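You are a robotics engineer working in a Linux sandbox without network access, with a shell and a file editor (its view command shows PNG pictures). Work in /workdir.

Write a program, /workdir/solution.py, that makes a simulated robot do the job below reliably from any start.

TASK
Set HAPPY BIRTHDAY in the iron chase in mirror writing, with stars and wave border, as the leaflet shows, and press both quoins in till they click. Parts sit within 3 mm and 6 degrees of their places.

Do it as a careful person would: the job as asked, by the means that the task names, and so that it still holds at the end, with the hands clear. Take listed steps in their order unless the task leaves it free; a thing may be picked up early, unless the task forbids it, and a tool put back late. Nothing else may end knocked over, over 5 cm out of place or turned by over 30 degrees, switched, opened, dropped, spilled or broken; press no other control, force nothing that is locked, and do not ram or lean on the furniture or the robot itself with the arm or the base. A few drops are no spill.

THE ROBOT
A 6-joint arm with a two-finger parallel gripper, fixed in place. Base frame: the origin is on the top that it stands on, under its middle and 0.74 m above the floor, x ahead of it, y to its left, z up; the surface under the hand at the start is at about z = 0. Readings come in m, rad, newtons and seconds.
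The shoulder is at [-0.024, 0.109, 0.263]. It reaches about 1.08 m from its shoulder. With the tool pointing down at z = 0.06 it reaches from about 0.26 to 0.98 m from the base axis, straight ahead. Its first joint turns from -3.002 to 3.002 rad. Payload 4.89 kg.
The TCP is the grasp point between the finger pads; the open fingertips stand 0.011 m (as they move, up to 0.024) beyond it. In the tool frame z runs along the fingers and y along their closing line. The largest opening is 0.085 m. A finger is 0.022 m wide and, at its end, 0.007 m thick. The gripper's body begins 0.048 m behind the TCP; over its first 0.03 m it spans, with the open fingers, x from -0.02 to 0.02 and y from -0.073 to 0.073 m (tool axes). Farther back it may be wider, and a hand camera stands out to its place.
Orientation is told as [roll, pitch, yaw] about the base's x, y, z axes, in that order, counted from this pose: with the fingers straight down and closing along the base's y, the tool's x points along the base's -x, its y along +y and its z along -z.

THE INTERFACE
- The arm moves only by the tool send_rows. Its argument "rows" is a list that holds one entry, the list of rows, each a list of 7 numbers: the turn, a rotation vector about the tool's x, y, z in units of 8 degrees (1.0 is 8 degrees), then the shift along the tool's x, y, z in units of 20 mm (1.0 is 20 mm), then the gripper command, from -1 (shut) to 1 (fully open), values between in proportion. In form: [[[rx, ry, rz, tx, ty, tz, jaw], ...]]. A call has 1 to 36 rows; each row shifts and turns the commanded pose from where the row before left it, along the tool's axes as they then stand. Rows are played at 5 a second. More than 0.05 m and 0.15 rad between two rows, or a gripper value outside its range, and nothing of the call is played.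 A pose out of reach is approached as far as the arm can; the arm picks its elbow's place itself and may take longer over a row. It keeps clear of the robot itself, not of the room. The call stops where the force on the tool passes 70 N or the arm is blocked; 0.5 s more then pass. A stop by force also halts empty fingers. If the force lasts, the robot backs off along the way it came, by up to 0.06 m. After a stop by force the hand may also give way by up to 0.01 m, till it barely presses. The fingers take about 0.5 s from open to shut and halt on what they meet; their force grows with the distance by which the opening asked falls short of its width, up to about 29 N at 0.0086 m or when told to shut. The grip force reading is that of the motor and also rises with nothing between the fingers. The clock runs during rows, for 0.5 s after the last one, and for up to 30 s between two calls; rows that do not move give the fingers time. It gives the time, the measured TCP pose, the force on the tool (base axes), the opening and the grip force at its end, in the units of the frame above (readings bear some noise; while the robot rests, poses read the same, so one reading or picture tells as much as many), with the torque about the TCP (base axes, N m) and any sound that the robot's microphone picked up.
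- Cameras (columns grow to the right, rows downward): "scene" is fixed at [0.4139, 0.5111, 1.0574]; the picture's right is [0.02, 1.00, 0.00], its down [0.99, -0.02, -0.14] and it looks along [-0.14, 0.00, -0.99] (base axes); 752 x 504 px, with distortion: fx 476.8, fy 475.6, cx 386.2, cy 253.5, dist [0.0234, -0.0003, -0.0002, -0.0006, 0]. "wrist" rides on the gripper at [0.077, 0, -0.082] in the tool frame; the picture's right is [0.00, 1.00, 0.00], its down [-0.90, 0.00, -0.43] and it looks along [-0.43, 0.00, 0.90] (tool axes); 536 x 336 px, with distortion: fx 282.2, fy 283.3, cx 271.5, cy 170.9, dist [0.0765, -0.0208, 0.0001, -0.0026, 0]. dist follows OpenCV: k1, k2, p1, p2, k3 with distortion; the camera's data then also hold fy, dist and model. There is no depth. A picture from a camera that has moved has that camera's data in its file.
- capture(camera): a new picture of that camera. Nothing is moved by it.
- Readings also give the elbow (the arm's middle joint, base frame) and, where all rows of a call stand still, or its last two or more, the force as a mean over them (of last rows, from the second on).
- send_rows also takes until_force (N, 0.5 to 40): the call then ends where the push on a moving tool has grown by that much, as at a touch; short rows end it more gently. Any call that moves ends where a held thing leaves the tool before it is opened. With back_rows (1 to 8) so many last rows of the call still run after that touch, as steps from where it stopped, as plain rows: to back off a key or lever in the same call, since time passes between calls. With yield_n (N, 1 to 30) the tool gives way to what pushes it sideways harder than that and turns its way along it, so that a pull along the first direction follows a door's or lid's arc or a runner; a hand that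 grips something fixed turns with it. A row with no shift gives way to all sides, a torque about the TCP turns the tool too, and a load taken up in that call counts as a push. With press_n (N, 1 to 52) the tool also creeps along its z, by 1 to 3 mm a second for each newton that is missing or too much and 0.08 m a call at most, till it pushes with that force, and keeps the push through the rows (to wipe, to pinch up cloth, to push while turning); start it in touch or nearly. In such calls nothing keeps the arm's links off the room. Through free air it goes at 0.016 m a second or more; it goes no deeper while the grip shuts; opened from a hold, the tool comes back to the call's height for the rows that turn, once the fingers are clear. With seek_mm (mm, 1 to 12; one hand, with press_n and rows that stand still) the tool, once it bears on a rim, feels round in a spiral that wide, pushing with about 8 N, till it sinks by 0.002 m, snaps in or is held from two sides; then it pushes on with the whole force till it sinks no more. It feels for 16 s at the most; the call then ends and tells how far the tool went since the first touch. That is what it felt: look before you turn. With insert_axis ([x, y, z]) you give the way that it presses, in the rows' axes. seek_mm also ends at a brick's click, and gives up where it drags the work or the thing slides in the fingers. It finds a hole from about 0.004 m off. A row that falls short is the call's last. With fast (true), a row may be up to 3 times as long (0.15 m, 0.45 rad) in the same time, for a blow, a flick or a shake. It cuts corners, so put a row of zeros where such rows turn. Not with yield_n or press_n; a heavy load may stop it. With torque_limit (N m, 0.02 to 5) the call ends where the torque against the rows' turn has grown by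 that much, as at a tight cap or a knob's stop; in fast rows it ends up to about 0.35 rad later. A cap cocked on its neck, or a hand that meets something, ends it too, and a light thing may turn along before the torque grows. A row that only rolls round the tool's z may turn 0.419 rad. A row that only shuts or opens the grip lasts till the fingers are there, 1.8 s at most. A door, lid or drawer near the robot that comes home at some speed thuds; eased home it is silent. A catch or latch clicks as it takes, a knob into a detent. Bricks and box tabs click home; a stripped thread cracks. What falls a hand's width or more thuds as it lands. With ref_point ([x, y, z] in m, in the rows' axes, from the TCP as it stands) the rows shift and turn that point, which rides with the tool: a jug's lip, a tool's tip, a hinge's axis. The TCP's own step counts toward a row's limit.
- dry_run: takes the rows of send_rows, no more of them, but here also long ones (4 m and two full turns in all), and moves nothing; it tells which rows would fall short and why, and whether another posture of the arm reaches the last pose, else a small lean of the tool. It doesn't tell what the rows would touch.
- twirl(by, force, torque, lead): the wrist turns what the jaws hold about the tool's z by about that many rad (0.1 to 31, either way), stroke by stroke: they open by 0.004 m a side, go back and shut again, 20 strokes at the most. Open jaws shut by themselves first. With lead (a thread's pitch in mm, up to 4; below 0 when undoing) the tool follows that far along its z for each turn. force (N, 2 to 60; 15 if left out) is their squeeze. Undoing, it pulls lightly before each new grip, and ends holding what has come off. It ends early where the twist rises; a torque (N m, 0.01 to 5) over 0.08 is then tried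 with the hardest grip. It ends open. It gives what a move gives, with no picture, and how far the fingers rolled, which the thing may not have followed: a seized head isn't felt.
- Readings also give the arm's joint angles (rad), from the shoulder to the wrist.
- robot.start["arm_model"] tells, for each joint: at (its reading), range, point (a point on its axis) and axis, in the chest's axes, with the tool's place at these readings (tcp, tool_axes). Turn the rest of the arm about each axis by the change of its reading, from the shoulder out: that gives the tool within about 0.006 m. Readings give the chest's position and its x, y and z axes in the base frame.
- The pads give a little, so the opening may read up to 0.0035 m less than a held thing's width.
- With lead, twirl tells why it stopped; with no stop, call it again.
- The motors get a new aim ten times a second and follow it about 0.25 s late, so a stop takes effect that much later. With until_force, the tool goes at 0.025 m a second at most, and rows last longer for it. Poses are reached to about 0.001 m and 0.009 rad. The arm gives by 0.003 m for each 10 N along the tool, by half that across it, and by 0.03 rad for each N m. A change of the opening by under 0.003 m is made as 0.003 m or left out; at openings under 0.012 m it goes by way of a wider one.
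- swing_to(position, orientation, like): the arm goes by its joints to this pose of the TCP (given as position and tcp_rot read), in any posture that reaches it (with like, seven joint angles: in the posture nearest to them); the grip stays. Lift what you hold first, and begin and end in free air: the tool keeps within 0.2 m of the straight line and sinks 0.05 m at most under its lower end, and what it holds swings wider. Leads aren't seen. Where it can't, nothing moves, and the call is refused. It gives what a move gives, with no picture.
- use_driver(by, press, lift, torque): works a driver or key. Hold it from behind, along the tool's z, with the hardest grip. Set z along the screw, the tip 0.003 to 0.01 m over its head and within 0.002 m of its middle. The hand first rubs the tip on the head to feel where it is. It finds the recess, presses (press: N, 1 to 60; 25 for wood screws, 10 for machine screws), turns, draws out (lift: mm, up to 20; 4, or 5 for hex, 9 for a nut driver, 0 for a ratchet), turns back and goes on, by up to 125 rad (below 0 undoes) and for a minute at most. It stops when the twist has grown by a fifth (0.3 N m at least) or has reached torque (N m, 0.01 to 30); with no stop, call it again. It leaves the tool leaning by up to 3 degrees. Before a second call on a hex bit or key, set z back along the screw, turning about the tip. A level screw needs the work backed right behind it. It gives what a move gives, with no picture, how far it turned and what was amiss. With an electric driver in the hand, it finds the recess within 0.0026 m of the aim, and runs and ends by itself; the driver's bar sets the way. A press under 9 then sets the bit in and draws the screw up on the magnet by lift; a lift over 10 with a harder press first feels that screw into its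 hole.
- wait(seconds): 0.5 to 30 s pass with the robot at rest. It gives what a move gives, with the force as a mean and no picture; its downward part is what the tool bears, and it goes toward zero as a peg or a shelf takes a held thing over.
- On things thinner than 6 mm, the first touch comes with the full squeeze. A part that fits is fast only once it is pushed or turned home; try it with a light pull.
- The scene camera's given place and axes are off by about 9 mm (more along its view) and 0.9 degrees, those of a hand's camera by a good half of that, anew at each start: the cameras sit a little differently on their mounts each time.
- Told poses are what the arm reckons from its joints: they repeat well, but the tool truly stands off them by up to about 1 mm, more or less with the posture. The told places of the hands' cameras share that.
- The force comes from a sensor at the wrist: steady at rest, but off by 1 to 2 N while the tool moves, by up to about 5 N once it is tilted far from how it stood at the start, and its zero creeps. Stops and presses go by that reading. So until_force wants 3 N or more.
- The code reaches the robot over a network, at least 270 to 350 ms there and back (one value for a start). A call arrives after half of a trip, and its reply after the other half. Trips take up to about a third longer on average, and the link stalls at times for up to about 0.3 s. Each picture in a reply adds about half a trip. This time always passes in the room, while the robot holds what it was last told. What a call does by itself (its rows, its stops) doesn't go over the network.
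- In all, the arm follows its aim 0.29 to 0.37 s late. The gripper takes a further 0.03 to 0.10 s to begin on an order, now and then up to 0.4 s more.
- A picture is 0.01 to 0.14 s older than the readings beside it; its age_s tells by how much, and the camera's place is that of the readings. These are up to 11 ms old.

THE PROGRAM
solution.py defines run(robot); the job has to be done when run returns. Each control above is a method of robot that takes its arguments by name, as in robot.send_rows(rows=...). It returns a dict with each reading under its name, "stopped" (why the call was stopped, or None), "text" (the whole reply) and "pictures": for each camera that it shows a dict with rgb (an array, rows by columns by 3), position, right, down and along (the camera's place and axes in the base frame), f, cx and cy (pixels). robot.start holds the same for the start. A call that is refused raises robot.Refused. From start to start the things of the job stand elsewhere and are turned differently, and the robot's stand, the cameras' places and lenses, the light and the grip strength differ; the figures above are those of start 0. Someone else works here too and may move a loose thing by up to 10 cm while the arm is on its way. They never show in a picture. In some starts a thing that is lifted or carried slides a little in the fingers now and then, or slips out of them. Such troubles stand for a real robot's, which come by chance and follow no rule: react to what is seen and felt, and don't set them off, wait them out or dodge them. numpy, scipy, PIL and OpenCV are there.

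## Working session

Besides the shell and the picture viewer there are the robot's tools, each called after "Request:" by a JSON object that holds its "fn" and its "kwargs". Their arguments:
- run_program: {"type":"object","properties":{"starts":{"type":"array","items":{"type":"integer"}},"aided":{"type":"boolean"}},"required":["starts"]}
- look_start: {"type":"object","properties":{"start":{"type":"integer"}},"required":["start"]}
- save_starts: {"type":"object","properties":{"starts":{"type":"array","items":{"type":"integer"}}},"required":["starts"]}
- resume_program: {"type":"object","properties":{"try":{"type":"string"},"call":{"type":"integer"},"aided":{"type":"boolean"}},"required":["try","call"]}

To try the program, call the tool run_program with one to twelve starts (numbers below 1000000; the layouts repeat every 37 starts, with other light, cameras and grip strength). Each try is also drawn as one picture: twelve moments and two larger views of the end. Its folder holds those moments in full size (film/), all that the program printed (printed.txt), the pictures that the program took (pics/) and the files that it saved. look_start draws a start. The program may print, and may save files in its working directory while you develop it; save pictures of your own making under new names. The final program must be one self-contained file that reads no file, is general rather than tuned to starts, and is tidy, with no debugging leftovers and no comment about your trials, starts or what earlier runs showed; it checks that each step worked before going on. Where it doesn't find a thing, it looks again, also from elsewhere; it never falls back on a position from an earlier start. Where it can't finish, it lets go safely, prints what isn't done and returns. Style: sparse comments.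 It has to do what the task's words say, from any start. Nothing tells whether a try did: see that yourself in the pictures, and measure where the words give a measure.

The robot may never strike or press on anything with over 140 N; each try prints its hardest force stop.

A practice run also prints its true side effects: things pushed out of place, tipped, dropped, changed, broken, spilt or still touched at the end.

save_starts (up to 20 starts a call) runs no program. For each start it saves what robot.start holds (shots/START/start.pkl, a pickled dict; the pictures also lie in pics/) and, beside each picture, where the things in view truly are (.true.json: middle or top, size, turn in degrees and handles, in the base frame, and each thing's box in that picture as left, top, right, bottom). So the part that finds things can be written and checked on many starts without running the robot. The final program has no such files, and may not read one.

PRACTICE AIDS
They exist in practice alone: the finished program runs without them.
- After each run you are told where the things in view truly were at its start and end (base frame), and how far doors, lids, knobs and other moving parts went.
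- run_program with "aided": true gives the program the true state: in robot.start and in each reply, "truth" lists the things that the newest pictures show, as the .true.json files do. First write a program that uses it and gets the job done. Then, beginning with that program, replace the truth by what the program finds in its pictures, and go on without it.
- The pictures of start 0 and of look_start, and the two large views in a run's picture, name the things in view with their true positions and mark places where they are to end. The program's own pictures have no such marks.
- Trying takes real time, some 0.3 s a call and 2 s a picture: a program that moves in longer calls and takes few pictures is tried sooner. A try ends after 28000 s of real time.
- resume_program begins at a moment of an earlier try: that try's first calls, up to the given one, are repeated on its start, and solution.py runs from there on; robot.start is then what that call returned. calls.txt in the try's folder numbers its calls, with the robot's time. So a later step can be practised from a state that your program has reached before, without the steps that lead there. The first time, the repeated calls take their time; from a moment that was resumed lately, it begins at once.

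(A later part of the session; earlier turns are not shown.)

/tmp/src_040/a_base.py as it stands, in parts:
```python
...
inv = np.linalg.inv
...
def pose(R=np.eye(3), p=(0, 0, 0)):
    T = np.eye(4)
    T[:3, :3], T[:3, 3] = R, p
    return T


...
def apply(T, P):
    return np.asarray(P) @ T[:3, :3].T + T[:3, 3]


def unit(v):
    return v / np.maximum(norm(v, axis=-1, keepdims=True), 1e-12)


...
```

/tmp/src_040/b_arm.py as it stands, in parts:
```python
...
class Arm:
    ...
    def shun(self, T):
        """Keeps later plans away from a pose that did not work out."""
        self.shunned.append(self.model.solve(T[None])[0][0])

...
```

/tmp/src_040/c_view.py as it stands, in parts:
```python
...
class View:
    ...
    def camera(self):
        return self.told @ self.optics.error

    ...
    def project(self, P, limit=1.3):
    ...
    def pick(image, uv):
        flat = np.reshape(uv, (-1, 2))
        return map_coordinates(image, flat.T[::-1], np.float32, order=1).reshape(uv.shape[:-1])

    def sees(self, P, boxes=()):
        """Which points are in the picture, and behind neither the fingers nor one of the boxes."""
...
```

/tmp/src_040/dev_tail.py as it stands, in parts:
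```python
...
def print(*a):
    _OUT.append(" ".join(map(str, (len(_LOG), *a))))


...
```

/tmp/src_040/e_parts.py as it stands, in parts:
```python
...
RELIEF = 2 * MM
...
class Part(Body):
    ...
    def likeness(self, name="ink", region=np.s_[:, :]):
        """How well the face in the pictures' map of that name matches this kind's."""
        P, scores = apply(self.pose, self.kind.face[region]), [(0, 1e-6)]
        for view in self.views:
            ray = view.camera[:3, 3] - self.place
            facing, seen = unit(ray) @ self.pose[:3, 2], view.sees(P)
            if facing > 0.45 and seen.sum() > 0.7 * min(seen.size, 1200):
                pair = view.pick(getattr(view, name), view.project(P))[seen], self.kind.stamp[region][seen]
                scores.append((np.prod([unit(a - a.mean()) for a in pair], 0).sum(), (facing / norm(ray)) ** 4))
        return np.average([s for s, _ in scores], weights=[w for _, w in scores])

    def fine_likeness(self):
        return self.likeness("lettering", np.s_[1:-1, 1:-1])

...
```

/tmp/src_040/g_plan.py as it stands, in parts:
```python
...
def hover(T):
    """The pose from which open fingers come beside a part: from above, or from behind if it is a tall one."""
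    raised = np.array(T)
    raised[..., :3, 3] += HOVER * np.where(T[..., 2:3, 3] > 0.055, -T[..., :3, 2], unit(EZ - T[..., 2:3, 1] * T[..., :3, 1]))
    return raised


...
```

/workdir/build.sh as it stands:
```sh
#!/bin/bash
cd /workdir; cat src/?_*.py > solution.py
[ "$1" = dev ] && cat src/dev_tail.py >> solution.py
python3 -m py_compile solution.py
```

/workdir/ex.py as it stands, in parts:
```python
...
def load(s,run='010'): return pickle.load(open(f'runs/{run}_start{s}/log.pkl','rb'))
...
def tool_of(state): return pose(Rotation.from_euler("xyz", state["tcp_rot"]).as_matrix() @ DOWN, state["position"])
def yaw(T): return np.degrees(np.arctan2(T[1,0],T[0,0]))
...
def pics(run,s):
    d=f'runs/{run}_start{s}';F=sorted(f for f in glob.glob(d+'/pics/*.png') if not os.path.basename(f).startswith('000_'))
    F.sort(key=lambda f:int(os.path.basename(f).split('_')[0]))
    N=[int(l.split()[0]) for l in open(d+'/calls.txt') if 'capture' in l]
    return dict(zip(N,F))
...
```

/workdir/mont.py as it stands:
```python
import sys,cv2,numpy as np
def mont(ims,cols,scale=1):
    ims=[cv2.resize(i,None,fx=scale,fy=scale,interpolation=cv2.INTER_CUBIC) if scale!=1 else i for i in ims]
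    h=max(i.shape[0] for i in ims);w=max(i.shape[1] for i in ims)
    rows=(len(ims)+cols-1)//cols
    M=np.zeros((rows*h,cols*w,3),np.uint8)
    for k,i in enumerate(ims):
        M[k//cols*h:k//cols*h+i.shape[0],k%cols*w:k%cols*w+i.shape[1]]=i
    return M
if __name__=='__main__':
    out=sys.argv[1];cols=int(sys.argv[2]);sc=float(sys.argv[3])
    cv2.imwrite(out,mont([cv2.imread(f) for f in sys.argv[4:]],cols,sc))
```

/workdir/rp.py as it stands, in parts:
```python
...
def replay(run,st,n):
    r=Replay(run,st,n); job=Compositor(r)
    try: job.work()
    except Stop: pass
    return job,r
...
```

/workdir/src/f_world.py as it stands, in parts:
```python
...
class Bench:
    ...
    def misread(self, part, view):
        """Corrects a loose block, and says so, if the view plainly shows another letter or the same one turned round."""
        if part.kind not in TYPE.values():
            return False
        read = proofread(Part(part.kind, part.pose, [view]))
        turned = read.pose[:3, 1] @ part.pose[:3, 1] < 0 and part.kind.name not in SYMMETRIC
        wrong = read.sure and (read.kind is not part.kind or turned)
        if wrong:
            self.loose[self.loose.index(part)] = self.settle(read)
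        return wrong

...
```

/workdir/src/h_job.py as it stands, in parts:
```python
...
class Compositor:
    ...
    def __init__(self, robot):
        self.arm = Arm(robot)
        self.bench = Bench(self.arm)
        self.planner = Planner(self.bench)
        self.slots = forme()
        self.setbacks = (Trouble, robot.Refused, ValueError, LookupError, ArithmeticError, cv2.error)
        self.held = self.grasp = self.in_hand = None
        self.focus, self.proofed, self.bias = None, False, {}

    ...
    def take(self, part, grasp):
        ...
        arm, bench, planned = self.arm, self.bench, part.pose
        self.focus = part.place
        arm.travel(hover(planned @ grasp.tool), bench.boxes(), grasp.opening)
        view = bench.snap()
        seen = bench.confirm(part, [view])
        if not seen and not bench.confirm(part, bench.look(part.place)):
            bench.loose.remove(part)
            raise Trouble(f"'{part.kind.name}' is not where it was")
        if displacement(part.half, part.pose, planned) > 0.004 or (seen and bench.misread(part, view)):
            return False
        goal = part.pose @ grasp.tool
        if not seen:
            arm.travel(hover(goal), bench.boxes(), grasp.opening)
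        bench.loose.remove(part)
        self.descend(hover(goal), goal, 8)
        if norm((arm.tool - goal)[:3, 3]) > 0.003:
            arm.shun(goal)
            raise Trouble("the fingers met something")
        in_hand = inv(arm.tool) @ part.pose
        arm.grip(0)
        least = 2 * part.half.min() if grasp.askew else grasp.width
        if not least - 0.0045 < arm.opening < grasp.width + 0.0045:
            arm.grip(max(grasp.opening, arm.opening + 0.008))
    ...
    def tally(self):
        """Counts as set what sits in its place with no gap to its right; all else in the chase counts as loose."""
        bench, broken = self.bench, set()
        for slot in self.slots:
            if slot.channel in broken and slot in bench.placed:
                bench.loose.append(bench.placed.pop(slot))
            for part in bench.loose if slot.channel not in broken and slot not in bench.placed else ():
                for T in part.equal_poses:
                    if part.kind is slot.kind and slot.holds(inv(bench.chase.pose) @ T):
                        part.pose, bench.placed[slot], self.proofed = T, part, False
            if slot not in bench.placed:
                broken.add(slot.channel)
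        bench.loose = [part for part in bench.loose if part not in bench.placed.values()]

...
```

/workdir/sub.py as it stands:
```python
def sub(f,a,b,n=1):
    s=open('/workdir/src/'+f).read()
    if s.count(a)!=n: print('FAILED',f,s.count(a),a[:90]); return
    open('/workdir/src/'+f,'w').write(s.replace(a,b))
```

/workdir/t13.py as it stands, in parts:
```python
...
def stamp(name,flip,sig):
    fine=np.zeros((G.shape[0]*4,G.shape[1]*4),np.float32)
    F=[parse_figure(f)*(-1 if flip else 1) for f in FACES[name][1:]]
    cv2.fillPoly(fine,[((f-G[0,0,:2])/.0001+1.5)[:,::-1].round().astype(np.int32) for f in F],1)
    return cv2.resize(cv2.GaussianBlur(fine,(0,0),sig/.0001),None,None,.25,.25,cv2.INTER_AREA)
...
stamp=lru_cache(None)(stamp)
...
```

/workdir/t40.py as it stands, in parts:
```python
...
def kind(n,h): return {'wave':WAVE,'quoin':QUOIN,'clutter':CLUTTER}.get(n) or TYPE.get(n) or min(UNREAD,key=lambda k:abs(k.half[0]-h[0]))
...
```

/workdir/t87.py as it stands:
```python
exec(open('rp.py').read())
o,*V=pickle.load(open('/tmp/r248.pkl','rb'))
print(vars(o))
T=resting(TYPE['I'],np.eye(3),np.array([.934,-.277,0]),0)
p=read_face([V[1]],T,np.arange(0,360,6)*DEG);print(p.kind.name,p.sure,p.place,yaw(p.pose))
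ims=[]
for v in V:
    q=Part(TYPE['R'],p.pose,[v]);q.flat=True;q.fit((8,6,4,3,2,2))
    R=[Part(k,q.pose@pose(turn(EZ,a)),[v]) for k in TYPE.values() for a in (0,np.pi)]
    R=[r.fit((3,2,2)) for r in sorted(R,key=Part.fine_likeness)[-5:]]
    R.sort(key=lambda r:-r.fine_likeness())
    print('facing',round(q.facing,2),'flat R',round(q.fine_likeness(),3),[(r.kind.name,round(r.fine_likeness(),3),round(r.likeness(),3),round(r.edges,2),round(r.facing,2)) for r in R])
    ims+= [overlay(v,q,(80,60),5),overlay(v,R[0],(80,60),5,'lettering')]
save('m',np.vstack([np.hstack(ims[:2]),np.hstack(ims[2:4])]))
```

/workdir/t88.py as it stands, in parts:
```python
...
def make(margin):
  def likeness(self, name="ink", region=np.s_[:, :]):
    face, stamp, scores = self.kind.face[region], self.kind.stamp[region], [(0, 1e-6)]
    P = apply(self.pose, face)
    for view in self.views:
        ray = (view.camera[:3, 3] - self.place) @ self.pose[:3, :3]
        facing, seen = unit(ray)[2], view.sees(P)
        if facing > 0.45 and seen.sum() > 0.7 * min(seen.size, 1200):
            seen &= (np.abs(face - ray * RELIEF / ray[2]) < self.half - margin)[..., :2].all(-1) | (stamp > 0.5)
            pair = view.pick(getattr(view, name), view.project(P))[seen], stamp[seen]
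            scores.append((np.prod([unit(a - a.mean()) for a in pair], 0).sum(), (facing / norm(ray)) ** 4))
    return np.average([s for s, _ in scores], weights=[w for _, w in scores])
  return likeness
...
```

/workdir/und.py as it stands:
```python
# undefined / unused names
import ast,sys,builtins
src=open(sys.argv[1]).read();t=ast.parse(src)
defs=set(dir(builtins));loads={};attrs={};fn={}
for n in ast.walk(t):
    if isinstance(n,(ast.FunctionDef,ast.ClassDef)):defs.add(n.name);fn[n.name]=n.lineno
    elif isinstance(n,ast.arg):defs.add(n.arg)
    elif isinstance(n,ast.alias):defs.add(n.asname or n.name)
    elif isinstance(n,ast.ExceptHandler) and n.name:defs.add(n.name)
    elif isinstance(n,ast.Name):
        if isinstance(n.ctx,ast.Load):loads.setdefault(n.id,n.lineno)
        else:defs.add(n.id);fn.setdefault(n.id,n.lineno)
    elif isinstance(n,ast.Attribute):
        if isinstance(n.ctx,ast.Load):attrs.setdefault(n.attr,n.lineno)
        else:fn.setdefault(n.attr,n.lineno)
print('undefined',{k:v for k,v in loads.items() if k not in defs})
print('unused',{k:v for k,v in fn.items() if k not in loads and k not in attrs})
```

```bash
cd /workdir && cat > t89.py <<'E'
import pickle,numpy as np
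O=pickle.load(open('/tmp/reads0.pkl','rb'))+pickle.load(open('/tmp/reads1.pkl','rb'))
for v in range(len(O[0][-1])):
    print('variant',v)
    for lo,hi in((.7,.8),(.8,.9),(.9,1.01)):
      for bench in (0,1):
        S=[o for o in O if lo<=o[5]<hi and (o[4]<0.015)==bench];m=[];sc=[]
        for o in S:
            r=o[-1][v];g=max([x[0] for x in r if x[2]]+[0]);b=max([x[0] for x in r if not x[2]]+[0]);m.append(g-b);sc.append(g)
        m=np.array(m);print(f' facing {lo}-{hi} bench={bench} n={len(S)} wrong={(m<0).sum()} wrong-sure={(m<-.03).sum()} unsure={(abs(m)<.03).sum()} margin p5/p50 {np.percentile(m,5):.3f} {np.median(m):.3f} score p5/p50 {np.percentile(sc,5):.3f} {np.median(sc):.3f}')
    for o in O:
        r=o[-1][v]
        if not r[0][2]: print('    ',o[:4],np.round(o[4:7],2),[(x[3],round(x[0],3),round(x[1],2)) for x in r[:3]])
E
python3 t89.py
```

```text
variant 0
 facing 0.7-0.8 bench=0 n=58 wrong=3 wrong-sure=1 unsure=6 margin p5/p50 0.005 0.129 score p5/p50 0.806 0.918
 facing 0.7-0.8 bench=1 n=1 wrong=0 wrong-sure=0 unsure=0 margin p5/p50 0.125 0.125 score p5/p50 0.837 0.837
 facing 0.8-0.9 bench=0 n=213 wrong=0 wrong-sure=0 unsure=4 margin p5/p50 0.046 0.152 score p5/p50 0.892 0.952
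 facing 0.8-0.9 bench=1 n=22 wrong=1 wrong-sure=1 unsure=2 margin p5/p50 0.007 0.252 score p5/p50 0.774 0.933
 facing 0.9-1.01 bench=0 n=386 wrong=1 wrong-sure=0 unsure=5 margin p5/p50 0.049 0.171 score p5/p50 0.904 0.963
 facing 0.9-1.01 bench=1 n=29 wrong=0 wrong-sure=0 unsure=1 margin p5/p50 0.062 0.170 score p5/p50 0.858 0.941
     ('038', 1110, 50, 'H') [0.02 0.9  0.13] [("P'", np.float64(0.731), np.float64(0.67)), ("H'", np.float64(0.71), np.float64(0.9)), ("R'", np.float64(0.707), np.float64(0.85))]
     ('038', 1110, 138, 'R') [0.02 0.76 0.21] [('B', np.float64(0.832), np.float64(0.89)), ('H', np.float64(0.722), np.float64(0.84)), ('R', np.float64(0.716), np.float64(0.89))]
     ('039', 1022, 52, 'B') [0.02 0.74 0.21] [('R', np.float64(0.876), np.float64(0.89)), ('B', np.float64(0.861), np.float64(0.9)), ('D', np.float64(0.776), np.float64(0.82))]
     ('038', 1065, 58, 'B') [0.02 0.73 0.16] [('R', np.float64(0.807), np.float64(0.8)), ('B', np.float64(0.801), np.float64(0.81)), ("R'", np.float64(0.787), np.float64(0.8))]
     ('039', 1115, 233, 'R') [0.01 0.85 0.17] [('B', np.float64(0.854), np.float64(0.9)), ('R', np.float64(0.818), np.float64(0.91)), ('H', np.float64(0.786), np.float64(0.86))]
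variant 1
 facing 0.7-0.8 bench=0 n=58 wrong=2 wrong-sure=0 unsure=6 margin p5/p50 0.009 0.128 score p5/p50 0.839 0.937
 facing 0.7-0.8 bench=1 n=1 wrong=0 wrong-sure=0 unsure=0 margin p5/p50 0.137 0.137 score p5/p50 0.921 0.921
 facing 0.8-0.9 bench=0 n=213 wrong=1 wrong-sure=0 unsure=4 margin p5/p50 0.048 0.149 score p5/p50 0.897 0.955
 facing 0.8-0.9 bench=1 n=22 wrong=1 wrong-sure=0 unsure=2 margin p5/p50 0.009 0.190 score p5/p50 0.838 0.933
 facing 0.9-1.01 bench=0 n=386 wrong=1 wrong-sure=0 unsure=5 margin p5/p50 0.049 0.172 score p5/p50 0.904 0.963
 facing 0.9-1.01 bench=1 n=29 wrong=0 wrong-sure=0 unsure=1 margin p5/p50 0.062 0.170 score p5/p50 0.858 0.941
     ('038', 1110, 50, 'H') [0.02 0.9  0.13] [("P'", np.float64(0.731), np.float64(0.66)), ("H'", np.float64(0.71), np.float64(0.91)), ("R'", np.float64(0.707), np.float64(0.87))]
     ('038', 1110, 138, 'R') [0.02 0.76 0.21] [('B', np.float64(0.835), np.float64(0.91)), ('R', np.float64(0.833), np.float64(0.94)), ('H', np.float64(0.776), np.float64(0.86))]
     ('039', 1022, 52, 'B') [0.02 0.74 0.21] [('R', np.float64(0.881), np.float64(0.89)), ('B', np.float64(0.866), np.float64(0.9)), ('D', np.float64(0.774), np.float64(0.79))]
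     ('040', 1076, 270, 'H') [0.02 0.83 0.15] [("H'", np.float64(0.907), np.float64(0.94)), ('H', np.float64(0.893), np.float64(0.95)), ('R', np.float64(0.846), np.float64(0.85))]
     ('039', 1101, 323, 'D') [0.01 0.85 0.17] [("P'", np.float64(0.704), np.float64(0.58)), ('D', np.float64(0.688), np.float64(0.9)), ("D'", np.float64(0.672), np.float64(0.83))]
variant 2
 facing 0.7-0.8 bench=0 n=58 wrong=3 wrong-sure=1 unsure=4 margin p5/p50 0.001 0.119 score p5/p50 0.861 0.951
 facing 0.7-0.8 bench=1 n=1 wrong=0 wrong-sure=0 unsure=0 margin p5/p50 0.137 0.137 score p5/p50 0.921 0.921
 facing 0.8-0.9 bench=0 n=213 wrong=0 wrong-sure=0 unsure=3 margin p5/p50 0.052 0.147 score p5/p50 0.923 0.964
 facing 0.8-0.9 bench=1 n=22 wrong=0 wrong-sure=0 unsure=1 margin p5/p50 0.051 0.182 score p5/p50 0.840 0.946
 facing 0.9-1.01 bench=0 n=386 wrong=1 wrong-sure=0 unsure=4 margin p5/p50 0.049 0.168 score p5/p50 0.911 0.967
 facing 0.9-1.01 bench=1 n=29 wrong=0 wrong-sure=0 unsure=0 margin p5/p50 0.074 0.165 score p5/p50 0.873 0.965
     ('038', 1110, 50, 'H') [0.02 0.9  0.13] [("P'", np.float64(0.749), np.float64(0.66)), ("R'", np.float64(0.746), np.float64(0.88)), ('H', np.float64(0.742), np.float64(0.95))]
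     ('039', 1022, 52, 'B') [0.02 0.74 0.21] [('R', np.float64(0.884), np.float64(0.89)), ('B', np.float64(0.864), np.float64(0.9)), ('D', np.float64(0.768), np.float64(0.79))]
     ('040', 1040, 209, 'H') [0.02 0.73 0.21] [("R'", np.float64(0.836), np.float64(0.87)), ('H', np.float64(0.798), np.float64(0.74)), ("H'", np.float64(0.781), np.float64(0.75))]
     ('038', 1065, 58, 'B') [0.02 0.73 0.16] [('R', np.float64(0.855), np.float64(0.84)), ('B', np.float64(0.846), np.float64(0.8)), ("R'", np.float64(0.825), np.float64(0.83))]
```

```bash
cd /workdir && export OMP_NUM_THREADS=1 && python3 - <<'E'
from sub import sub
sub('e_parts.py','''        P, scores = apply(self.pose, self.kind.face[region]), [(0, 1e-6)]
        for view in self.views:
            ray = view.camera[:3, 3] - self.place
            facing, seen = unit(ray) @ self.pose[:3, 2], view.sees(P)
            if facing > 0.45 and seen.sum() > 0.7 * min(seen.size, 1200):
                pair = view.pick(getattr(view, name), view.project(P))[seen], self.kind.stamp[region][seen]
''','''        face, stamp, scores = self.kind.face[region], self.kind.stamp[region], [(0, 1e-6)]
        P = apply(self.pose, face)
        for view in self.views:
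            ray = apply(inv(self.pose), view.camera[:3, 3])
            facing, seen = unit(ray)[2], view.sees(P)
            if facing > 0.45 and seen.sum() > 0.7 * min(seen.size, 1200):
                shoulder = face - ray * RELIEF / ray[2]  # beyond a raised letter the eye may miss the block
                seen &= (np.abs(shoulder) < self.half - 0.001)[..., :2].all(-1) | (stamp > 0.5)
                pair = view.pick(getattr(view, name), view.project(P))[seen], stamp[seen]
''')
sub('f_world.py','wrong = read.sure and (read.kind','wrong = read.sure and read.fine_likeness() > 0.88 and (read.kind')
sub('h_job.py','self.focus, self.proofed, self.bias = None, False, {}','self.focus, self.proofed, self.bias, self.balks = None, False, {}, 0')
sub('h_job.py','''(seen and bench.misread(part, view)):
            return False
        goal = part.pose @ grasp.tool
''','''(seen and bench.misread(part, view)):
            self.balks += 1
            if self.balks > 2:
                arm.shun(hover(planned @ grasp.tool))
            return False
        goal, self.balks = part.pose @ grasp.tool, 0
''')
E
python3 t87.py | tail -4 | sed 's/np.float64//g'; grep -n "Looking" runs/041*/printed.txt; python3 - <<'E'
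import re
for s in (226961,693402,651824):
    L=open(f'/workdir/runs/041_start{s}/calls.txt').read().split('\n');print(s,L[60:64])
E
```

```text
facing 0.83 flat R 0.903 [('R', (0.9), (0.959), (0.83), (0.84)), ('B', (0.847), (0.896), (0.76), (0.84)), ('H', (0.794), (0.854), (0.8), (0.82)), ('N', (0.716), (0.825), (0.42), (0.84)), ('A', (0.712), (0.808), (0.51), (0.84))]
facing 1.0 flat R 0.976 [('R', (0.977), (0.984), (0.84), (1.0)), ('B', (0.854), (0.903), (0.75), (0.99)), ('R', (0.849), (0.86), (0.59), (0.99)), ('H', (0.835), (0.886), (0.78), (1.0)), ('H', (0.781), (0.847), (0.73), (1.0))]
facing 0.83 flat R 0.894 [('R', (0.891), (0.955), (0.74), (0.83)), ('B', (0.851), (0.898), (0.76), (0.84)), ('H', (0.784), (0.86), (0.76), (0.81)), ('N', (0.697), (0.801), (0.34), (0.84)), ('S', (0.653), (0.735), (0.52), (0.86))]
facing 1.0 flat R 0.977 [('R', (0.978), (0.982), (0.84), (1.0)), ('R', (0.855), (0.876), (0.62), (0.98)), ('B', (0.848), (0.894), (0.75), (1.0)), ('H', (0.841), (0.883), (0.81), (1.0)), ('N', (0.765), (0.833), (0.52), (1.0))]
runs/041_start226961/printed.txt:1:Looking again: '*' is not between the fingers as planned
runs/041_start248090/printed.txt:1:Looking again: 'A' is not between the fingers as planned
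runs/041_start637359/printed.txt:1:Looking again: '*' is not where it was
runs/041_start651824/printed.txt:1:Looking again: 'P' is not between the fingers as planned
runs/041_start693402/printed.txt:1:Looking again: '*' is not between the fingers as planned
226961 ['61 211.4 s capture', '62 221.0 s send_rows', '63 229.1 s send_rows', '64 232.8 s send_rows']
693402 ['61 201.7 s send_rows', '62 201.9 s capture', '63 217.3 s send_rows', '64 225.4 s send_rows']
651824 ['61 168.7 s capture', '62 184.8 s send_rows', '63 185.1 s capture', '64 189.0 s send_rows']
```

```bash
cd /workdir && export OMP_NUM_THREADS=1 && python3 - <<'E'
from sub import sub
sub('h_job.py','part.pose, bench.placed[slot], self.proofed = T, part, False','part.pose, bench.placed[slot] = T, part')
import glob,json,os,numpy as np
for s in (226961,693402,651824,248090):
    d=f'runs/041_start{s}';L=[l.split() for l in open(d+'/calls.txt')]
    print(s,''.join('c' if l[3]=='capture' else '.' for l in L[:200]))
E
```

```text
226961 c.c.c.c.c.c.c..c.c.c.c.c.c.c....c.c..c.c.c.c.c.c.c.c.c.c.c..c...c.c.c.c.c.c..c.c.c....c........c.c....c........c.c....c......c.c....c.......c.c....c.....c.c....c...........c.c....c...........c.c.....c
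693402 c.c.c.c.c.c.c.c.c.c.c.c.c...c.c.c.c.c.c.c.c.c..c..c...c.c..c.c...c.c.c.c.....c.c.c.c.c....c......c.c....c......c.c....c......c.c....c......c.c....c.......c.c....c.....c.c....c......c...c....c.....c.c.
651824 c.c.c.c.c.c.c.c..c.c.c.c.c.c.c.c.c.c.c.c.c.c.c..c.c.c.c.c.c.c.c....c.......c.c....c........c.c....c.......c.c....c......c.c.....c.c.c.c.c....c.......c.c....c.........c.c....c.....c.c....c.......c.c...
248090 c.c.c.c.c.c.c...c.c.c.c.c.c.c...c.c.....c.c.c.c.c.c.c.c.c.c.c.c.c.c....c.......c.c....c.......c.c.....c.c.c.c.c....c......c.c....c...........c.c....c.....c.c....c......c.c....c.......c.c....c.........
```

```bash
cd /workdir && export OMP_NUM_THREADS=1 && python3 - <<'E'
exec(open('ex.py').read())
rows=[]
for s,K in ((226961,(61,65,67)),(693402,(72,78,80)),(651824,(123,129,131)),(248090,(97,103,105))):
    P=pics('041',s);r=[]
    for k in K:
        k=min(P,key=lambda j:abs(j-k));im=cv2.resize(cv2.imread(P[k]),(456,286));cv2.putText(im,f'{s} {k}',(5,20),0,.6,(0,0,255),2);r.append(im)
    rows.append(np.hstack(r))
cv2.imwrite('v/m.png',np.vstack(rows))
E
```

```text
(no output)
```

View /workdir/v/m.png

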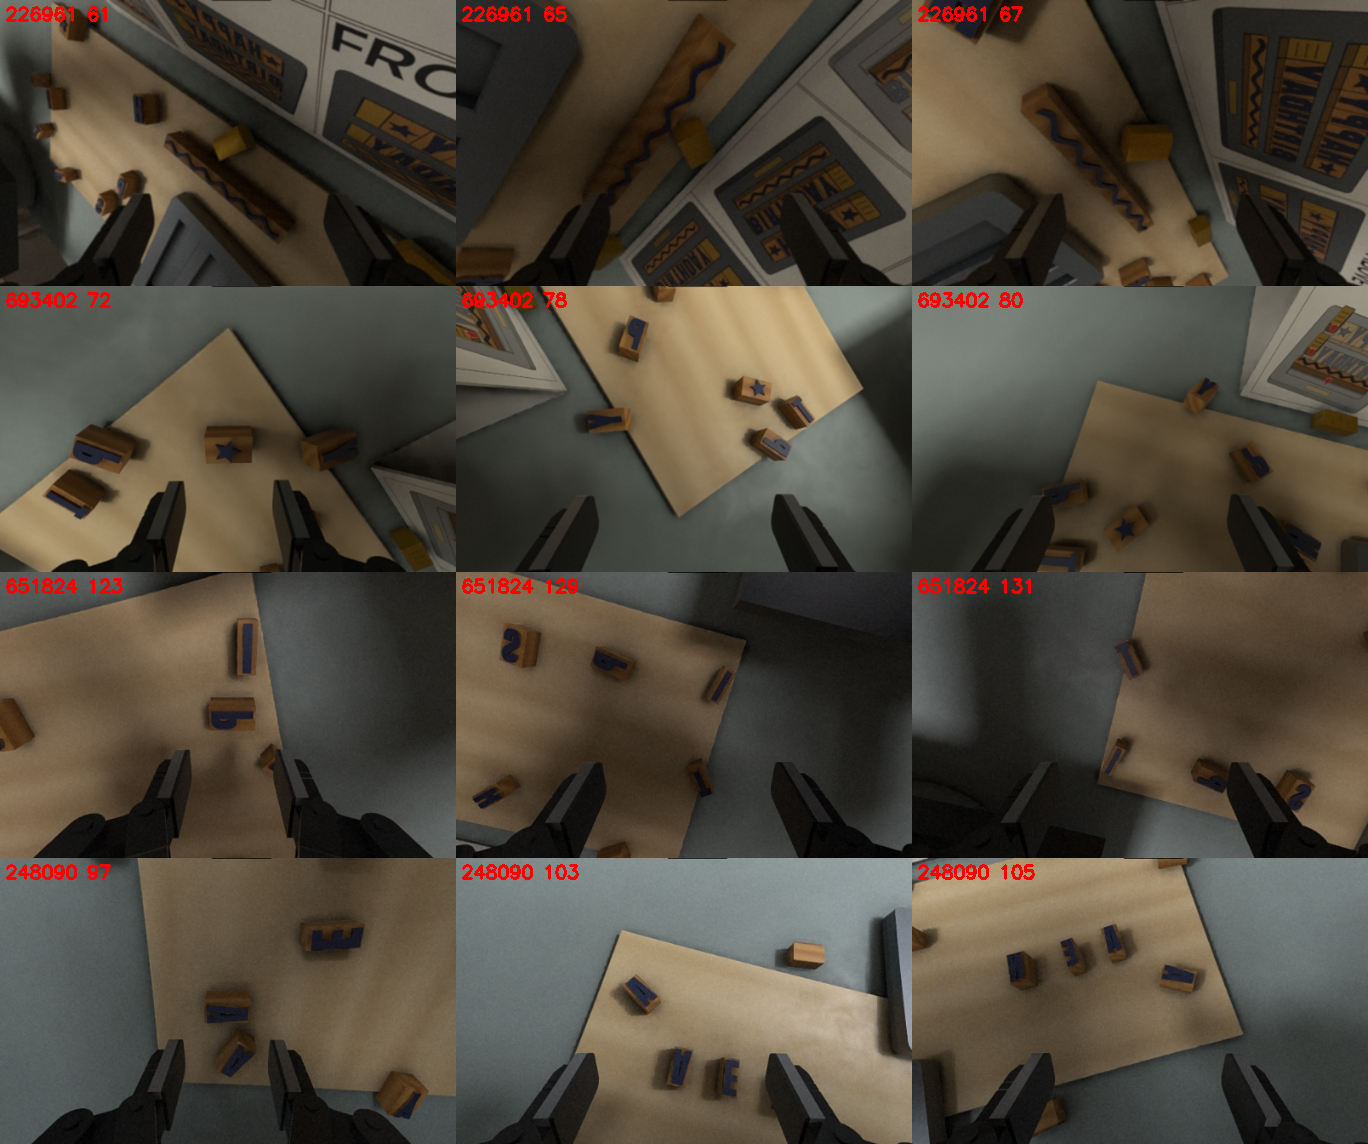

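```bash
cd /workdir && export OMP_NUM_THREADS=1 && cat > t90.py <<'E'
exec(open('rp.py').read())
job,r=replay(sys.argv[1],int(sys.argv[2]),int(sys.argv[3]));print(r.i,len(job.bench.placed),''.join(sorted(p.kind.name[0] for p in job.bench.loose)))
E
(python3 t90.py 040 1084 160 > o1.txt 2>&1 & python3 t90.py 040 1089 160 > o2.txt 2>&1; wait); cat o1.txt o2.txt; ./build.sh dev && python3 und.py solution.py; rm -rf /tmp/src_042; cp -r src /tmp/src_042
```

```text
DIFF rows 60
60 0 *AABDEHHINPPRSTYYqqw
DIFF rows 63
63 0 *AABDEHHINPPRSTYYqqw
undefined {}
unused {'lettering': 435, '__getattr__': 2183, '_': 363}
```

```bash
cd /workdir && export OMP_NUM_THREADS=1 && cat > t91.py <<'E'
exec(open('rp.py').read())
job,r=replay('040',1084,60);b=job.bench
for p in b.loose: print(p.kind.name,(p.place*1e3).round(1),round(yaw(p.pose),1),p.sure,round(p.likeness(),2) if p.kind.glyph else '')
print(job.focus, tool_of(r.L[60][2])[:3,3], r.L[60][0], np.shape(r.L[60][1].get('rows')))
E
(python3 t91.py > o1.txt 2>&1 & SRC=/tmp/src_040 python3 t91.py > o2.txt 2>&1; wait); paste o1.txt o2.txt | column -t -s$'\t'; sed -n 55,64p runs/040_start1084/calls.txt; grep -m2 take runs/040_start1084/out.txt
```

```text
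55 176.9 s send_rows
56 177.3 s capture
57 184.4 s send_rows
58 184.8 s capture
59 203.0 s send_rows
60 203.3 s capture
61 207.1 s send_rows
62 208.9 s send_rows
63 210.7 s send_rows
64 216.6 s send_rows
58 take <* e0.65 L0.96 v4 sure flat > [   0.    0. 1000.] [319.3  46.3  16. ] lean 1.00 
74 take <H e0.62 L0.93 v5 sure flat > [  -0.   -0. 1000.] [-190.9  129.5   16. ] lean 1.00 bash: column: command not found
```

```bash
cd /workdir && paste -d'|' o1.txt o2.txt
```

```text
wave [ 683.  -109.7   20.5] -45.0 True 0.97|wave [ 683.  -109.7   20.5] -45.0 True 0.96
H [ 672.3 -353.6   20.5] -45.0 True 0.92|H [ 672.3 -353.6   20.5] -45.0 True 0.93
P [ 605.2 -106.8   20.5] -42.9 True 0.96|P [ 605.2 -106.8   20.5] -42.9 True 0.95
S [ 439.1 -120.3   20.5] -50.9 True 0.95|S [ 439.1 -120.3   20.5] -50.9 True 0.95
N [ 718.  -307.8   20.5] -45.0 True 0.95|N [ 718.  -307.8   20.5] -45.0 True 0.95
T [466.  -79.3  20.5] -122.1 True 0.98|T [466.  -79.3  20.5] -122.1 True 0.97
quoin [ 740.7 -221.    18. ] 43.4 True |quoin [ 740.7 -221.    18. ] 43.4 True 
A [ 706.3 -421.5   20.5] 107.0 True 0.94|A [ 706.3 -421.5   20.5] 107.0 True 0.94
E [ 759.  -347.9   20.5] -39.8 True 0.95|E [ 759.  -347.9   20.5] -39.8 True 0.93
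B [715.5 -87.   20.5] 35.6 True 0.95|B [715.5 -87.   20.5] 35.6 True 0.93
D [415.  -17.   20.5] 55.7 True 0.92|D [415.  -17.   20.5] 55.7 True 0.93
quoin [613.2  15.3  18. ] -39.5 False |quoin [613.2  15.3  18. ] -39.5 False 
H [572.5  50.   20.5] 107.5 True 0.95|H [572.5  50.   20.5] 107.5 True 0.93
Y [505.5 117.   20.5] 142.0 True 0.97|Y [505.5 117.   20.5] 142.0 True 0.96
* [419.3 133.9  20.5] -154.9 True 0.97|* [419.3 133.9  20.5] -154.9 True 0.95
I [392.4  83.1  20.5] -177.7 True 0.98|I [392.4  83.1  20.5] -177.7 True 0.98
P [341.6  55.1  20.5] -64.2 True 0.97|P [341.6  55.1  20.5] -64.2 True 0.96
Y [ 889.6 -249.7   20.5] -98.4 True 0.97|Y [ 889.6 -249.7   20.5] -98.4 True 0.96
R [ 934.  -305.7   20.5] -52.1 True 0.93|R [ 934.  -305.7   20.5] -52.1 True 0.93
A [ 813.5 -477.2   20.5] -118.5 True 0.95|A [ 813.5 -477.2   20.5] -118.5 True 0.96
[ 0.874 -0.37   0.021] [ 0.871 -0.369  0.045] send_rows (1, 12, 7)|[ 0.874 -0.37   0.021] [ 0.871 -0.369  0.045] send_rows (1, 12, 7)
```

Request:
{"fn": "run_program", "kwargs": {"starts": [248090,1856,1875,1865,1863,1881,1862], "aided": true}}

```text
start 248090: the program ran to its end; ended at 2729 s after 984 calls; force stops 0; side effects: none; picture: runs/042_start248090/film.png
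truly, at the start (base frame, m): iron chase middle [0.467, -0.287, 0.015], turned -41.0 degrees; star block middle [0.452, 0.123, 0.021], turned -9.0 degrees; letter h block middle [0.692, -0.228, 0.021], turned -149.0 degrees; letter a block middle [0.787, -0.465, 0.021], turned -165.0 degrees; letter p block middle [0.677, -0.17, 0.021], turned -136.0 degrees; letter y block middle [0.921, -0.383, 0.021], turned -141.0 degrees; star block middle [0.85, -0.36, 0.021], turned -71.0 degrees; letter b block middle [0.6, -0.017, 0.021], turned 115.0 degrees; letter i block middle [0.342, -0.049, 0.021], turned -12.0 degrees; letter r block middle [0.934, -0.277, 0.012], turned 63.0 degrees; letter t block middle [0.42, -0.023, 0.021], turned -83.0 degrees; letter h block middle [0.606, -0.419, 0.009], turned 179.0 degrees; letter d block middle [0.255, -0.168, 0.012], turned 81.0 degrees; letter a block middle [0.75, -0.44, 0.021], turned -42.0 degrees; letter y block middle [0.529, 0.098, 0.021], turned 79.0 degrees; wave border middle [0.628, -0.105, 0.021], turned -134.0 degrees
truly, at the end (base frame, m): iron chase middle [0.466, -0.288, 0.015], turned -42.0 degrees; star block middle [0.46, -0.222, 0.028], turned -42.0 degrees; letter h block middle [0.532, -0.286, 0.028], turned -42.0 degrees; letter a block middle [0.787, -0.465, 0.021], turned -165.0 degrees; letter p block middle [0.49, -0.249, 0.028], turned -42.0 degrees; letter p block middle [0.504, -0.262, 0.028], turned -42.0 degrees; letter y block middle [0.921, -0.383, 0.021], turned -141.0 degrees; star block middle [0.546, -0.299, 0.028], turned -42.0 degrees; letter b block middle [0.514, -0.34, 0.024], turned -42.0 degrees; letter i block middle [0.503, -0.33, 0.024], turned 138.0 degrees;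 letter r block middle [0.491, -0.319, 0.024], turned -42.0 degrees; letter t block middle [0.478, -0.307, 0.024], turned -42.0 degrees; letter h block middle [0.606, -0.419, 0.009], turned 179.0 degrees; letter d block middle [0.255, -0.168, 0.012], turned 81.0 degrees; letter a block middle [0.518, -0.274, 0.028], turned -42.0 degrees; letter y block middle [0.475, -0.236, 0.028], turned -42.0 degrees
15 troubles; 984 Not done: the quoin of line 2 is not pressed in. 984 time 2728.3 cpu 949 calls 984 pictures 416

start 1856: the program ran to its end; ended at 2188 s after 686 calls; force stops 0; side effects: none; picture: runs/042_start1856/film.png
truly, at the start (base frame, m): iron chase middle [0.21, -0.535, 0.017], turned 177.0 degrees; star block middle [0.44, -0.256, 0.021], turned -170.0 degrees; letter h block middle [0.367, -0.428, 0.021], turned -144.0 degrees; letter a block middle [0.225, -0.782, 0.021], turned -96.0 degrees; letter p block middle [0.274, -0.194, 0.021], turned 99.0 degrees; letter p block middle [0.285, -0.41, 0.021], turned 148.0 degrees; letter y block middle [0.365, -0.942, 0.017], turned 11.0 degrees; star block middle [0.31, -0.856, 0.021], turned -128.0 degrees; letter b block middle [0.378, -0.713, 0.021], turned 69.0 degrees; letter i block middle [0.255, -0.241, 0.021], turned -112.0 degrees; letter r block middle [0.273, -0.911, 0.021], turned -85.0 degrees; letter t block middle [0.156, -0.386, 0.012], turned -178.0 degrees; letter h block middle [0.234, -0.716, 0.021], turned -41.0 degrees; letter d block middle [0.154, -0.291, 0.017], turned 123.0 degrees; letter a block middle [0.203, -0.819, 0.021], turned -92.0 degrees; letter y block middle [0.414, -0.201, 0.021], turned -58.0 degrees
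truly, at the end (base frame, m): iron chase middle [0.208, -0.541, 0.017], turned 175.0 degrees; star block middle [0.251, -0.591, 0.028], turned 175.0 degrees; letter h block middle [0.203, -0.534, 0.027], turned 175.0 degrees; letter a block middle [0.174, -0.584, 0.027], turned 175.0 degrees; letter p block middle [0.211, -0.587, 0.028], turned 175.0 degrees; letter p block middle [0.192, -0.585, 0.027], turned 175.0 degrees; letter y block middle [0.257, -0.539, 0.028], turned 175.0 degrees; star block middle [0.136, -0.58, 0.026], turned 175.0 degrees; letter b block middle [0.138, -0.529, 0.026], turned 175.0 degrees; letter i block middle [0.153, -0.53, 0.026], turned 175.0 degrees; letter r block middle [0.169, -0.531, 0.027], turned 175.0 degrees; letter t block middle [0.186, -0.533, 0.027], turned 175.0 degrees; letter h block middle [0.156, -0.582, 0.026], turned 175.0 degrees; letter d block middle [0.22, -0.536, 0.028], turned 175.0 degrees; letter a block middle [0.238, -0.537, 0.028], turned 175.0 degrees; letter y block middle [0.231, -0.589, 0.028], turned 175.0 degrees
4 troubles; 686 The forme is set, and both quoins have clicked. 686 time 2186.8 cpu 562 calls 686 pictures 189

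start 1875: the program ran to its end; ended at 1506 s after 531 calls; force stops 0; side effects: none; picture: runs/042_start1875/film.png
truly, at the start (base frame, m): iron chase middle [0.202, 0.59, 0.019], turned 45.0 degrees; star block middle [-0.093, 0.469, 0.021], turned -119.0 degrees; letter h block middle [-0.006, 0.584, 0.021], turned 0.0 degrees; letter a block middle [0.431, 0.728, 0.021], turned -15.0 degrees; letter p block middle [0.023, 0.379, 0.021], turned -82.0 degrees; letter p block middle [0.083, 0.642, 0.021], turned 7.0 degrees; letter y block middle [0.309, 0.9, 0.021], turned -141.0 degrees; star block middle [0.466, 0.861, 0.018], turned -68.0 degrees; letter b block middle [0.29, 0.785, 0.021], turned -48.0 degrees; letter i block middle [0.248, 0.454, 0.006], turned 124.0 degrees; letter r block middle [0.399, 0.891, 0.021], turned -103.0 degrees; letter t block middle [0.175, 0.422, 0.021], turned -167.0 degrees; letter h block middle [0.353, 0.654, 0.021], turned 31.0 degrees; letter d block middle [-0.017, 0.409, 0.021], turned -104.0 degrees; letter a block middle [0.449, 0.786, 0.021], turned 12.0 degrees; letter y block middle [-0.112, 0.422, 0.021], turned 117.0 degrees
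truly, at the end (base frame, m): iron chase middle [0.202, 0.591, 0.019], turned 45.0 degrees; star block middle [0.218, 0.671, 0.029], turned 45.0 degrees; letter h block middle [0.21, 0.59, 0.029], turned 45.0 degrees; letter a block middle [0.191, 0.644, 0.029], turned 45.0 degrees; letter p block middle [0.164, 0.618, 0.029], turned 45.0 degrees; letter p block middle [0.178, 0.631, 0.029], turned 45.0 degrees; letter y block middle [0.172, 0.552, 0.029], turned 45.0 degrees; star block middle [0.136, 0.589, 0.029], turned 45.0 degrees; letter b block middle [0.256, 0.636, 0.029], turned 45.0 degrees; letter i block middle [0.245, 0.626, 0.029], turned -135.0 degrees; letter r block middle [0.234, 0.614, 0.029], turned 45.0 degrees; letter t block middle [0.222, 0.602, 0.029], turned 45.0 degrees; letter h block middle [0.204, 0.657, 0.029], turned 45.0 degrees; letter d block middle [0.198, 0.578, 0.029], turned 45.0 degrees; letter a block middle [0.186, 0.565, 0.029], turned 45.0 degrees; letter y block middle [0.15, 0.604, 0.029], turned 45.0 degrees
1 troubles; 531 The forme is set, and both quoins have clicked. 531 time 1505.8 cpu 411 calls 531 pictures 135

start 1865: the program ran to its end; ended at 3796 s after 1159 calls; force stops 0; side effects: none; picture: runs/042_start1865/film.png
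truly, at the start (base frame, m): iron chase middle [0.528, -0.305, 0.019], turned -125.0 degrees; star block middle [0.42, -0.058, 0.021], turned -39.0 degrees; letter h block middle [0.511, -0.108, 0.021], turned 54.0 degrees; letter a block middle [0.696, -0.517, 0.021], turned 40.0 degrees; letter p block middle [0.276, -0.362, 0.012], turned -38.0 degrees; letter p block middle [0.449, -0.12, 0.021], turned 97.0 degrees; letter y block middle [0.853, -0.311, 0.01], turned 4.0 degrees; star block middle [0.837, -0.515, 0.011], turned 114.0 degrees; letter b block middle [0.732, -0.365, 0.021], turned 71.0 degrees; letter i block middle [0.205, -0.094, 0.021], turned -68.0 degrees; letter r block middle [0.764, -0.458, 0.021], turned 13.0 degrees; letter t block middle [0.328, -0.25, 0.017], turned -39.0 degrees; letter h block middle [0.602, -0.424, 0.021], turned -45.0 degrees; letter d block middle [0.345, -0.047, 0.021], turned -73.0 degrees; letter a block middle [0.759, -0.572, 0.017], turned -90.0 degrees; letter y block middle [0.448, 0.042, 0.021], turned -31.0 degrees
truly, at the end (base frame, m): iron chase middle [0.527, -0.305, 0.019], turned -126.0 degrees; star block middle [0.525, -0.386, 0.029], turned -126.0 degrees; letter h block middle [0.519, -0.305, 0.029], turned -126.0 degrees; letter a block middle [0.547, -0.355, 0.029], turned -126.0 degrees; letter p block middle [0.557, -0.34, 0.029], turned -126.0 degrees; letter p block middle [0.568, -0.325, 0.029], turned -126.0 degrees; letter y block middle [0.55, -0.262, 0.029], turned -126.0 degrees; star block middle [0.592, -0.292, 0.029], turned -126.0 degrees; letter b block middle [0.481, -0.358, 0.029], turned -126.0 degrees; letter i block middle [0.489, -0.346, 0.029], turned -126.0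 degrees; letter r block middle [0.499, -0.333, 0.029], turned -126.0 degrees; letter t block middle [0.509, -0.319, 0.029], turned -126.0 degrees; letter h block middle [0.536, -0.37, 0.029], turned -126.0 degrees; letter d block middle [0.529, -0.291, 0.029], turned -126.0 degrees; letter a block middle [0.539, -0.277, 0.029], turned -126.0 degrees; letter y block middle [0.58, -0.309, 0.029], turned -126.0 degrees
9 troubles; 1159 The forme is set, and both quoins have clicked. 1159 time 3795.4 cpu 1005 calls 1159 pictures 371

start 1863: the program ran to its end; ended at 1189 s after 463 calls; force stops 0; side effects: none; picture: runs/042_start1863/film.png
truly, at the start (base frame, m): iron chase middle [0.459, -0.163, 0.017], turned 134.0 degrees; star block middle [0.446, 0.148, 0.021], turned 104.0 degrees; letter h block middle [0.532, 0.071, 0.021], turned -62.0 degrees; letter a block middle [0.641, -0.323, 0.021], turned -51.0 degrees; letter p block middle [0.324, -0.201, 0.012], turned 83.0 degrees; letter p block middle [0.445, 0.007, 0.021], turned 137.0 degrees; letter y block middle [0.769, -0.401, 0.021], turned 175.0 degrees; star block middle [0.88, -0.222, 0.018], turned -85.0 degrees; letter b block middle [0.651, -0.096, 0.021], turned 178.0 degrees; letter i block middle [0.277, 0.115, 0.021], turned -83.0 degrees; letter r block middle [0.822, -0.339, 0.021], turned -140.0 degrees; letter t block middle [0.166, -0.088, 0.012], turned -45.0 degrees; letter h block middle [0.674, -0.359, 0.021], turned 165.0 degrees; letter d block middle [0.296, -0.045, 0.021], turned -141.0 degrees; letter a block middle [0.725, -0.443, 0.021], turned -134.0 degrees; letter y block middle [0.4, 0.202, 0.021], turned -132.0 degrees
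truly, at the end (base frame, m): iron chase middle [0.459, -0.163, 0.017], turned 134.0 degrees; star block middle [0.379, -0.146, 0.027], turned 134.0 degrees; letter h block middle [0.393, -0.16, 0.027], turned 134.0 degrees; letter a block middle [0.405, -0.173, 0.027], turned 134.0 degrees; letter p block middle [0.418, -0.186, 0.027], turned 134.0 degrees; letter p block middle [0.431, -0.2, 0.027], turned 134.0 degrees; letter y block middle [0.497, -0.194, 0.028], turned 134.0 degrees; star block middle [0.459, -0.229, 0.027], turned 134.0 degrees; letter b block middle [0.415, -0.108, 0.028], turned 134.0 degrees; letter i block middle [0.425, -0.118, 0.028], turned -46.0 degrees; letter r block middle [0.436, -0.13, 0.028], turned 134.0 degrees; letter t block middle [0.448, -0.143, 0.028], turned 134.0 degrees; letter h block middle [0.46, -0.155, 0.028], turned 134.0 degrees; letter d block middle [0.472, -0.167, 0.028], turned 134.0 degrees; letter a block middle [0.484, -0.18, 0.028], turned 134.0 degrees; letter y block middle [0.445, -0.214, 0.027], turned 134.0 degrees
0 troubles; 463 The forme is set, and both quoins have clicked. 463 time 1188.0 cpu 236 calls 463 pictures 113

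start 1881: the program ran to its end; ended at 1572 s after 561 calls; force stops 0; side effects: none; picture: runs/042_start1881/film.png
truly, at the start (base frame, m): iron chase middle [0.233, 0.538, 0.017], turned 139.0 degrees; star block middle [-0.123, 0.406, 0.021], turned 63.0 degrees; letter h block middle [0.176, 0.704, 0.021], turned -62.0 degrees; letter a block middle [0.4, 0.702, 0.021], turned 106.0 degrees; letter p block middle [0.1, 0.393, 0.021], turned -121.0 degrees; letter p block middle [-0.091, 0.576, 0.01], turned -61.0 degrees; letter y block middle [0.315, 0.897, 0.021], turned -122.0 degrees; star block middle [0.302, 0.801, 0.021], turned -68.0 degrees; letter b block middle [0.245, 0.779, 0.021], turned -136.0 degrees; letter i block middle [0.025, 0.279, 0.021], turned -66.0 degrees; letter r block middle [0.413, 0.873, 0.021], turned 10.0 degrees; letter t block middle [-0.013, 0.434, 0.021], turned 51.0 degrees; letter h block middle [0.423, 0.755, 0.021], turned 54.0 degrees; letter d block middle [0.193, 0.335, 0.012], turned 80.0 degrees; letter a block middle [0.485, 0.822, 0.021], turned 87.0 degrees; letter y block middle [-0.1, 0.331, 0.01], turned 164.0 degrees
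truly, at the end (base frame, m): iron chase middle [0.233, 0.538, 0.017], turned 139.0 degrees; star block middle [0.239, 0.471, 0.027], turned 139.0 degrees; letter h block middle [0.167, 0.535, 0.028], turned 139.0 degrees; letter a block middle [0.18, 0.523, 0.028], turned 139.0 degrees; letter p block middle [0.194, 0.511, 0.028], turned 139.0 degrees; letter p block middle [0.208, 0.498, 0.027], turned 139.0 degrees; letter y block middle [0.223, 0.485, 0.027], turned 139.0 degrees; star block middle [0.152, 0.548, 0.029], turned 139.0 degrees; letter b block middle [0.184, 0.588, 0.029], turned 139.0 degrees; letter i block middle [0.196, 0.579, 0.028], turned -41.0 degrees; letter r block middle [0.207, 0.568, 0.028], turned 139.0 degrees; letter t block middle [0.22, 0.557, 0.028], turned 139.0 degrees; letter h block middle [0.233, 0.546, 0.028], turned 139.0 degrees; letter d block middle [0.246, 0.534, 0.027], turned 139.0 degrees; letter a block middle [0.259, 0.523, 0.027], turned 139.0 degrees; letter y block middle [0.274, 0.51, 0.027], turned 139.0 degrees
1 troubles; 561 The forme is set, and both quoins have clicked. 561 time 1571.5 cpu 382 calls 561 pictures 157

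start 1862: the program ran to its end; ended at 1124 s after 443 calls; force stops 0; side effects: none; picture: runs/042_start1862/film.png
truly, at the start (base frame, m): iron chase middle [0.549, 0.164, 0.016], turned -95.0 degrees; star block middle [0.321, 0.375, 0.021], turned -165.0 degrees; letter h block middle [0.444, 0.326, 0.021], turned 3.0 degrees; letter a block middle [0.782, 0.225, 0.021], turned -6.0 degrees; letter p block middle [0.244, 0.22, 0.021], turned 132.0 degrees; letter p block middle [0.371, 0.437, 0.021], turned -29.0 degrees; letter y block middle [0.818, 0.361, 0.021], turned 48.0 degrees; star block middle [0.907, 0.402, 0.021], turned 148.0 degrees; letter b block middle [0.608, 0.313, 0.021], turned 157.0 degrees; letter i block middle [0.416, 0.138, 0.012], turned -146.0 degrees; letter r block middle [0.885, 0.346, 0.021], turned 17.0 degrees; letter t block middle [0.324, 0.305, 0.021], turned -45.0 degrees; letter h block middle [0.725, 0.225, 0.021], turned 0.0 degrees; letter d block middle [0.313, 0.156, 0.018], turned 162.0 degrees; letter a block middle [0.839, 0.225, 0.021], turned 3.0 degrees; wave border middle [0.56, 0.405, 0.021], turned 0.0 degrees
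truly, at the end (base frame, m): iron chase middle [0.549, 0.162, 0.016], turned -95.0 degrees; star block middle [0.589, 0.09, 0.021], turned -95.0 degrees; letter h block middle [0.542, 0.156, 0.026], turned -95.0 degrees; letter a block middle [0.592, 0.128, 0.024], turned -95.0 degrees; letter p block middle [0.595, 0.165, 0.027], turned -95.0 degrees; letter p block middle [0.593, 0.146, 0.025], turned -95.0 degrees; letter y block middle [0.597, 0.185, 0.028], turned -95.0 degrees; star block middle [0.598, 0.205, 0.03], turned -95.0 degrees; letter b block middle [0.537, 0.092, 0.021], turned -95.0 degrees; letter i block middle [0.538, 0.106, 0.022], turned -95.0 degrees; letter r block middle [0.539, 0.122, 0.024], turned -95.0 degrees; letter t block middle [0.541, 0.139, 0.025], turned -95.0 degrees; letter h block middle [0.59, 0.11, 0.023], turned -95.0 degrees; letter d block middle [0.544, 0.174, 0.027], turned -95.0 degrees; letter a block middle [0.545, 0.191, 0.029], turned -95.0 degrees; letter y block middle [0.546, 0.21, 0.03], turned -95.0 degrees
1 troubles; 443 The forme is set, and both quoins have clicked. 443 time 1123.8 cpu 230 calls 443 pictures 112
```

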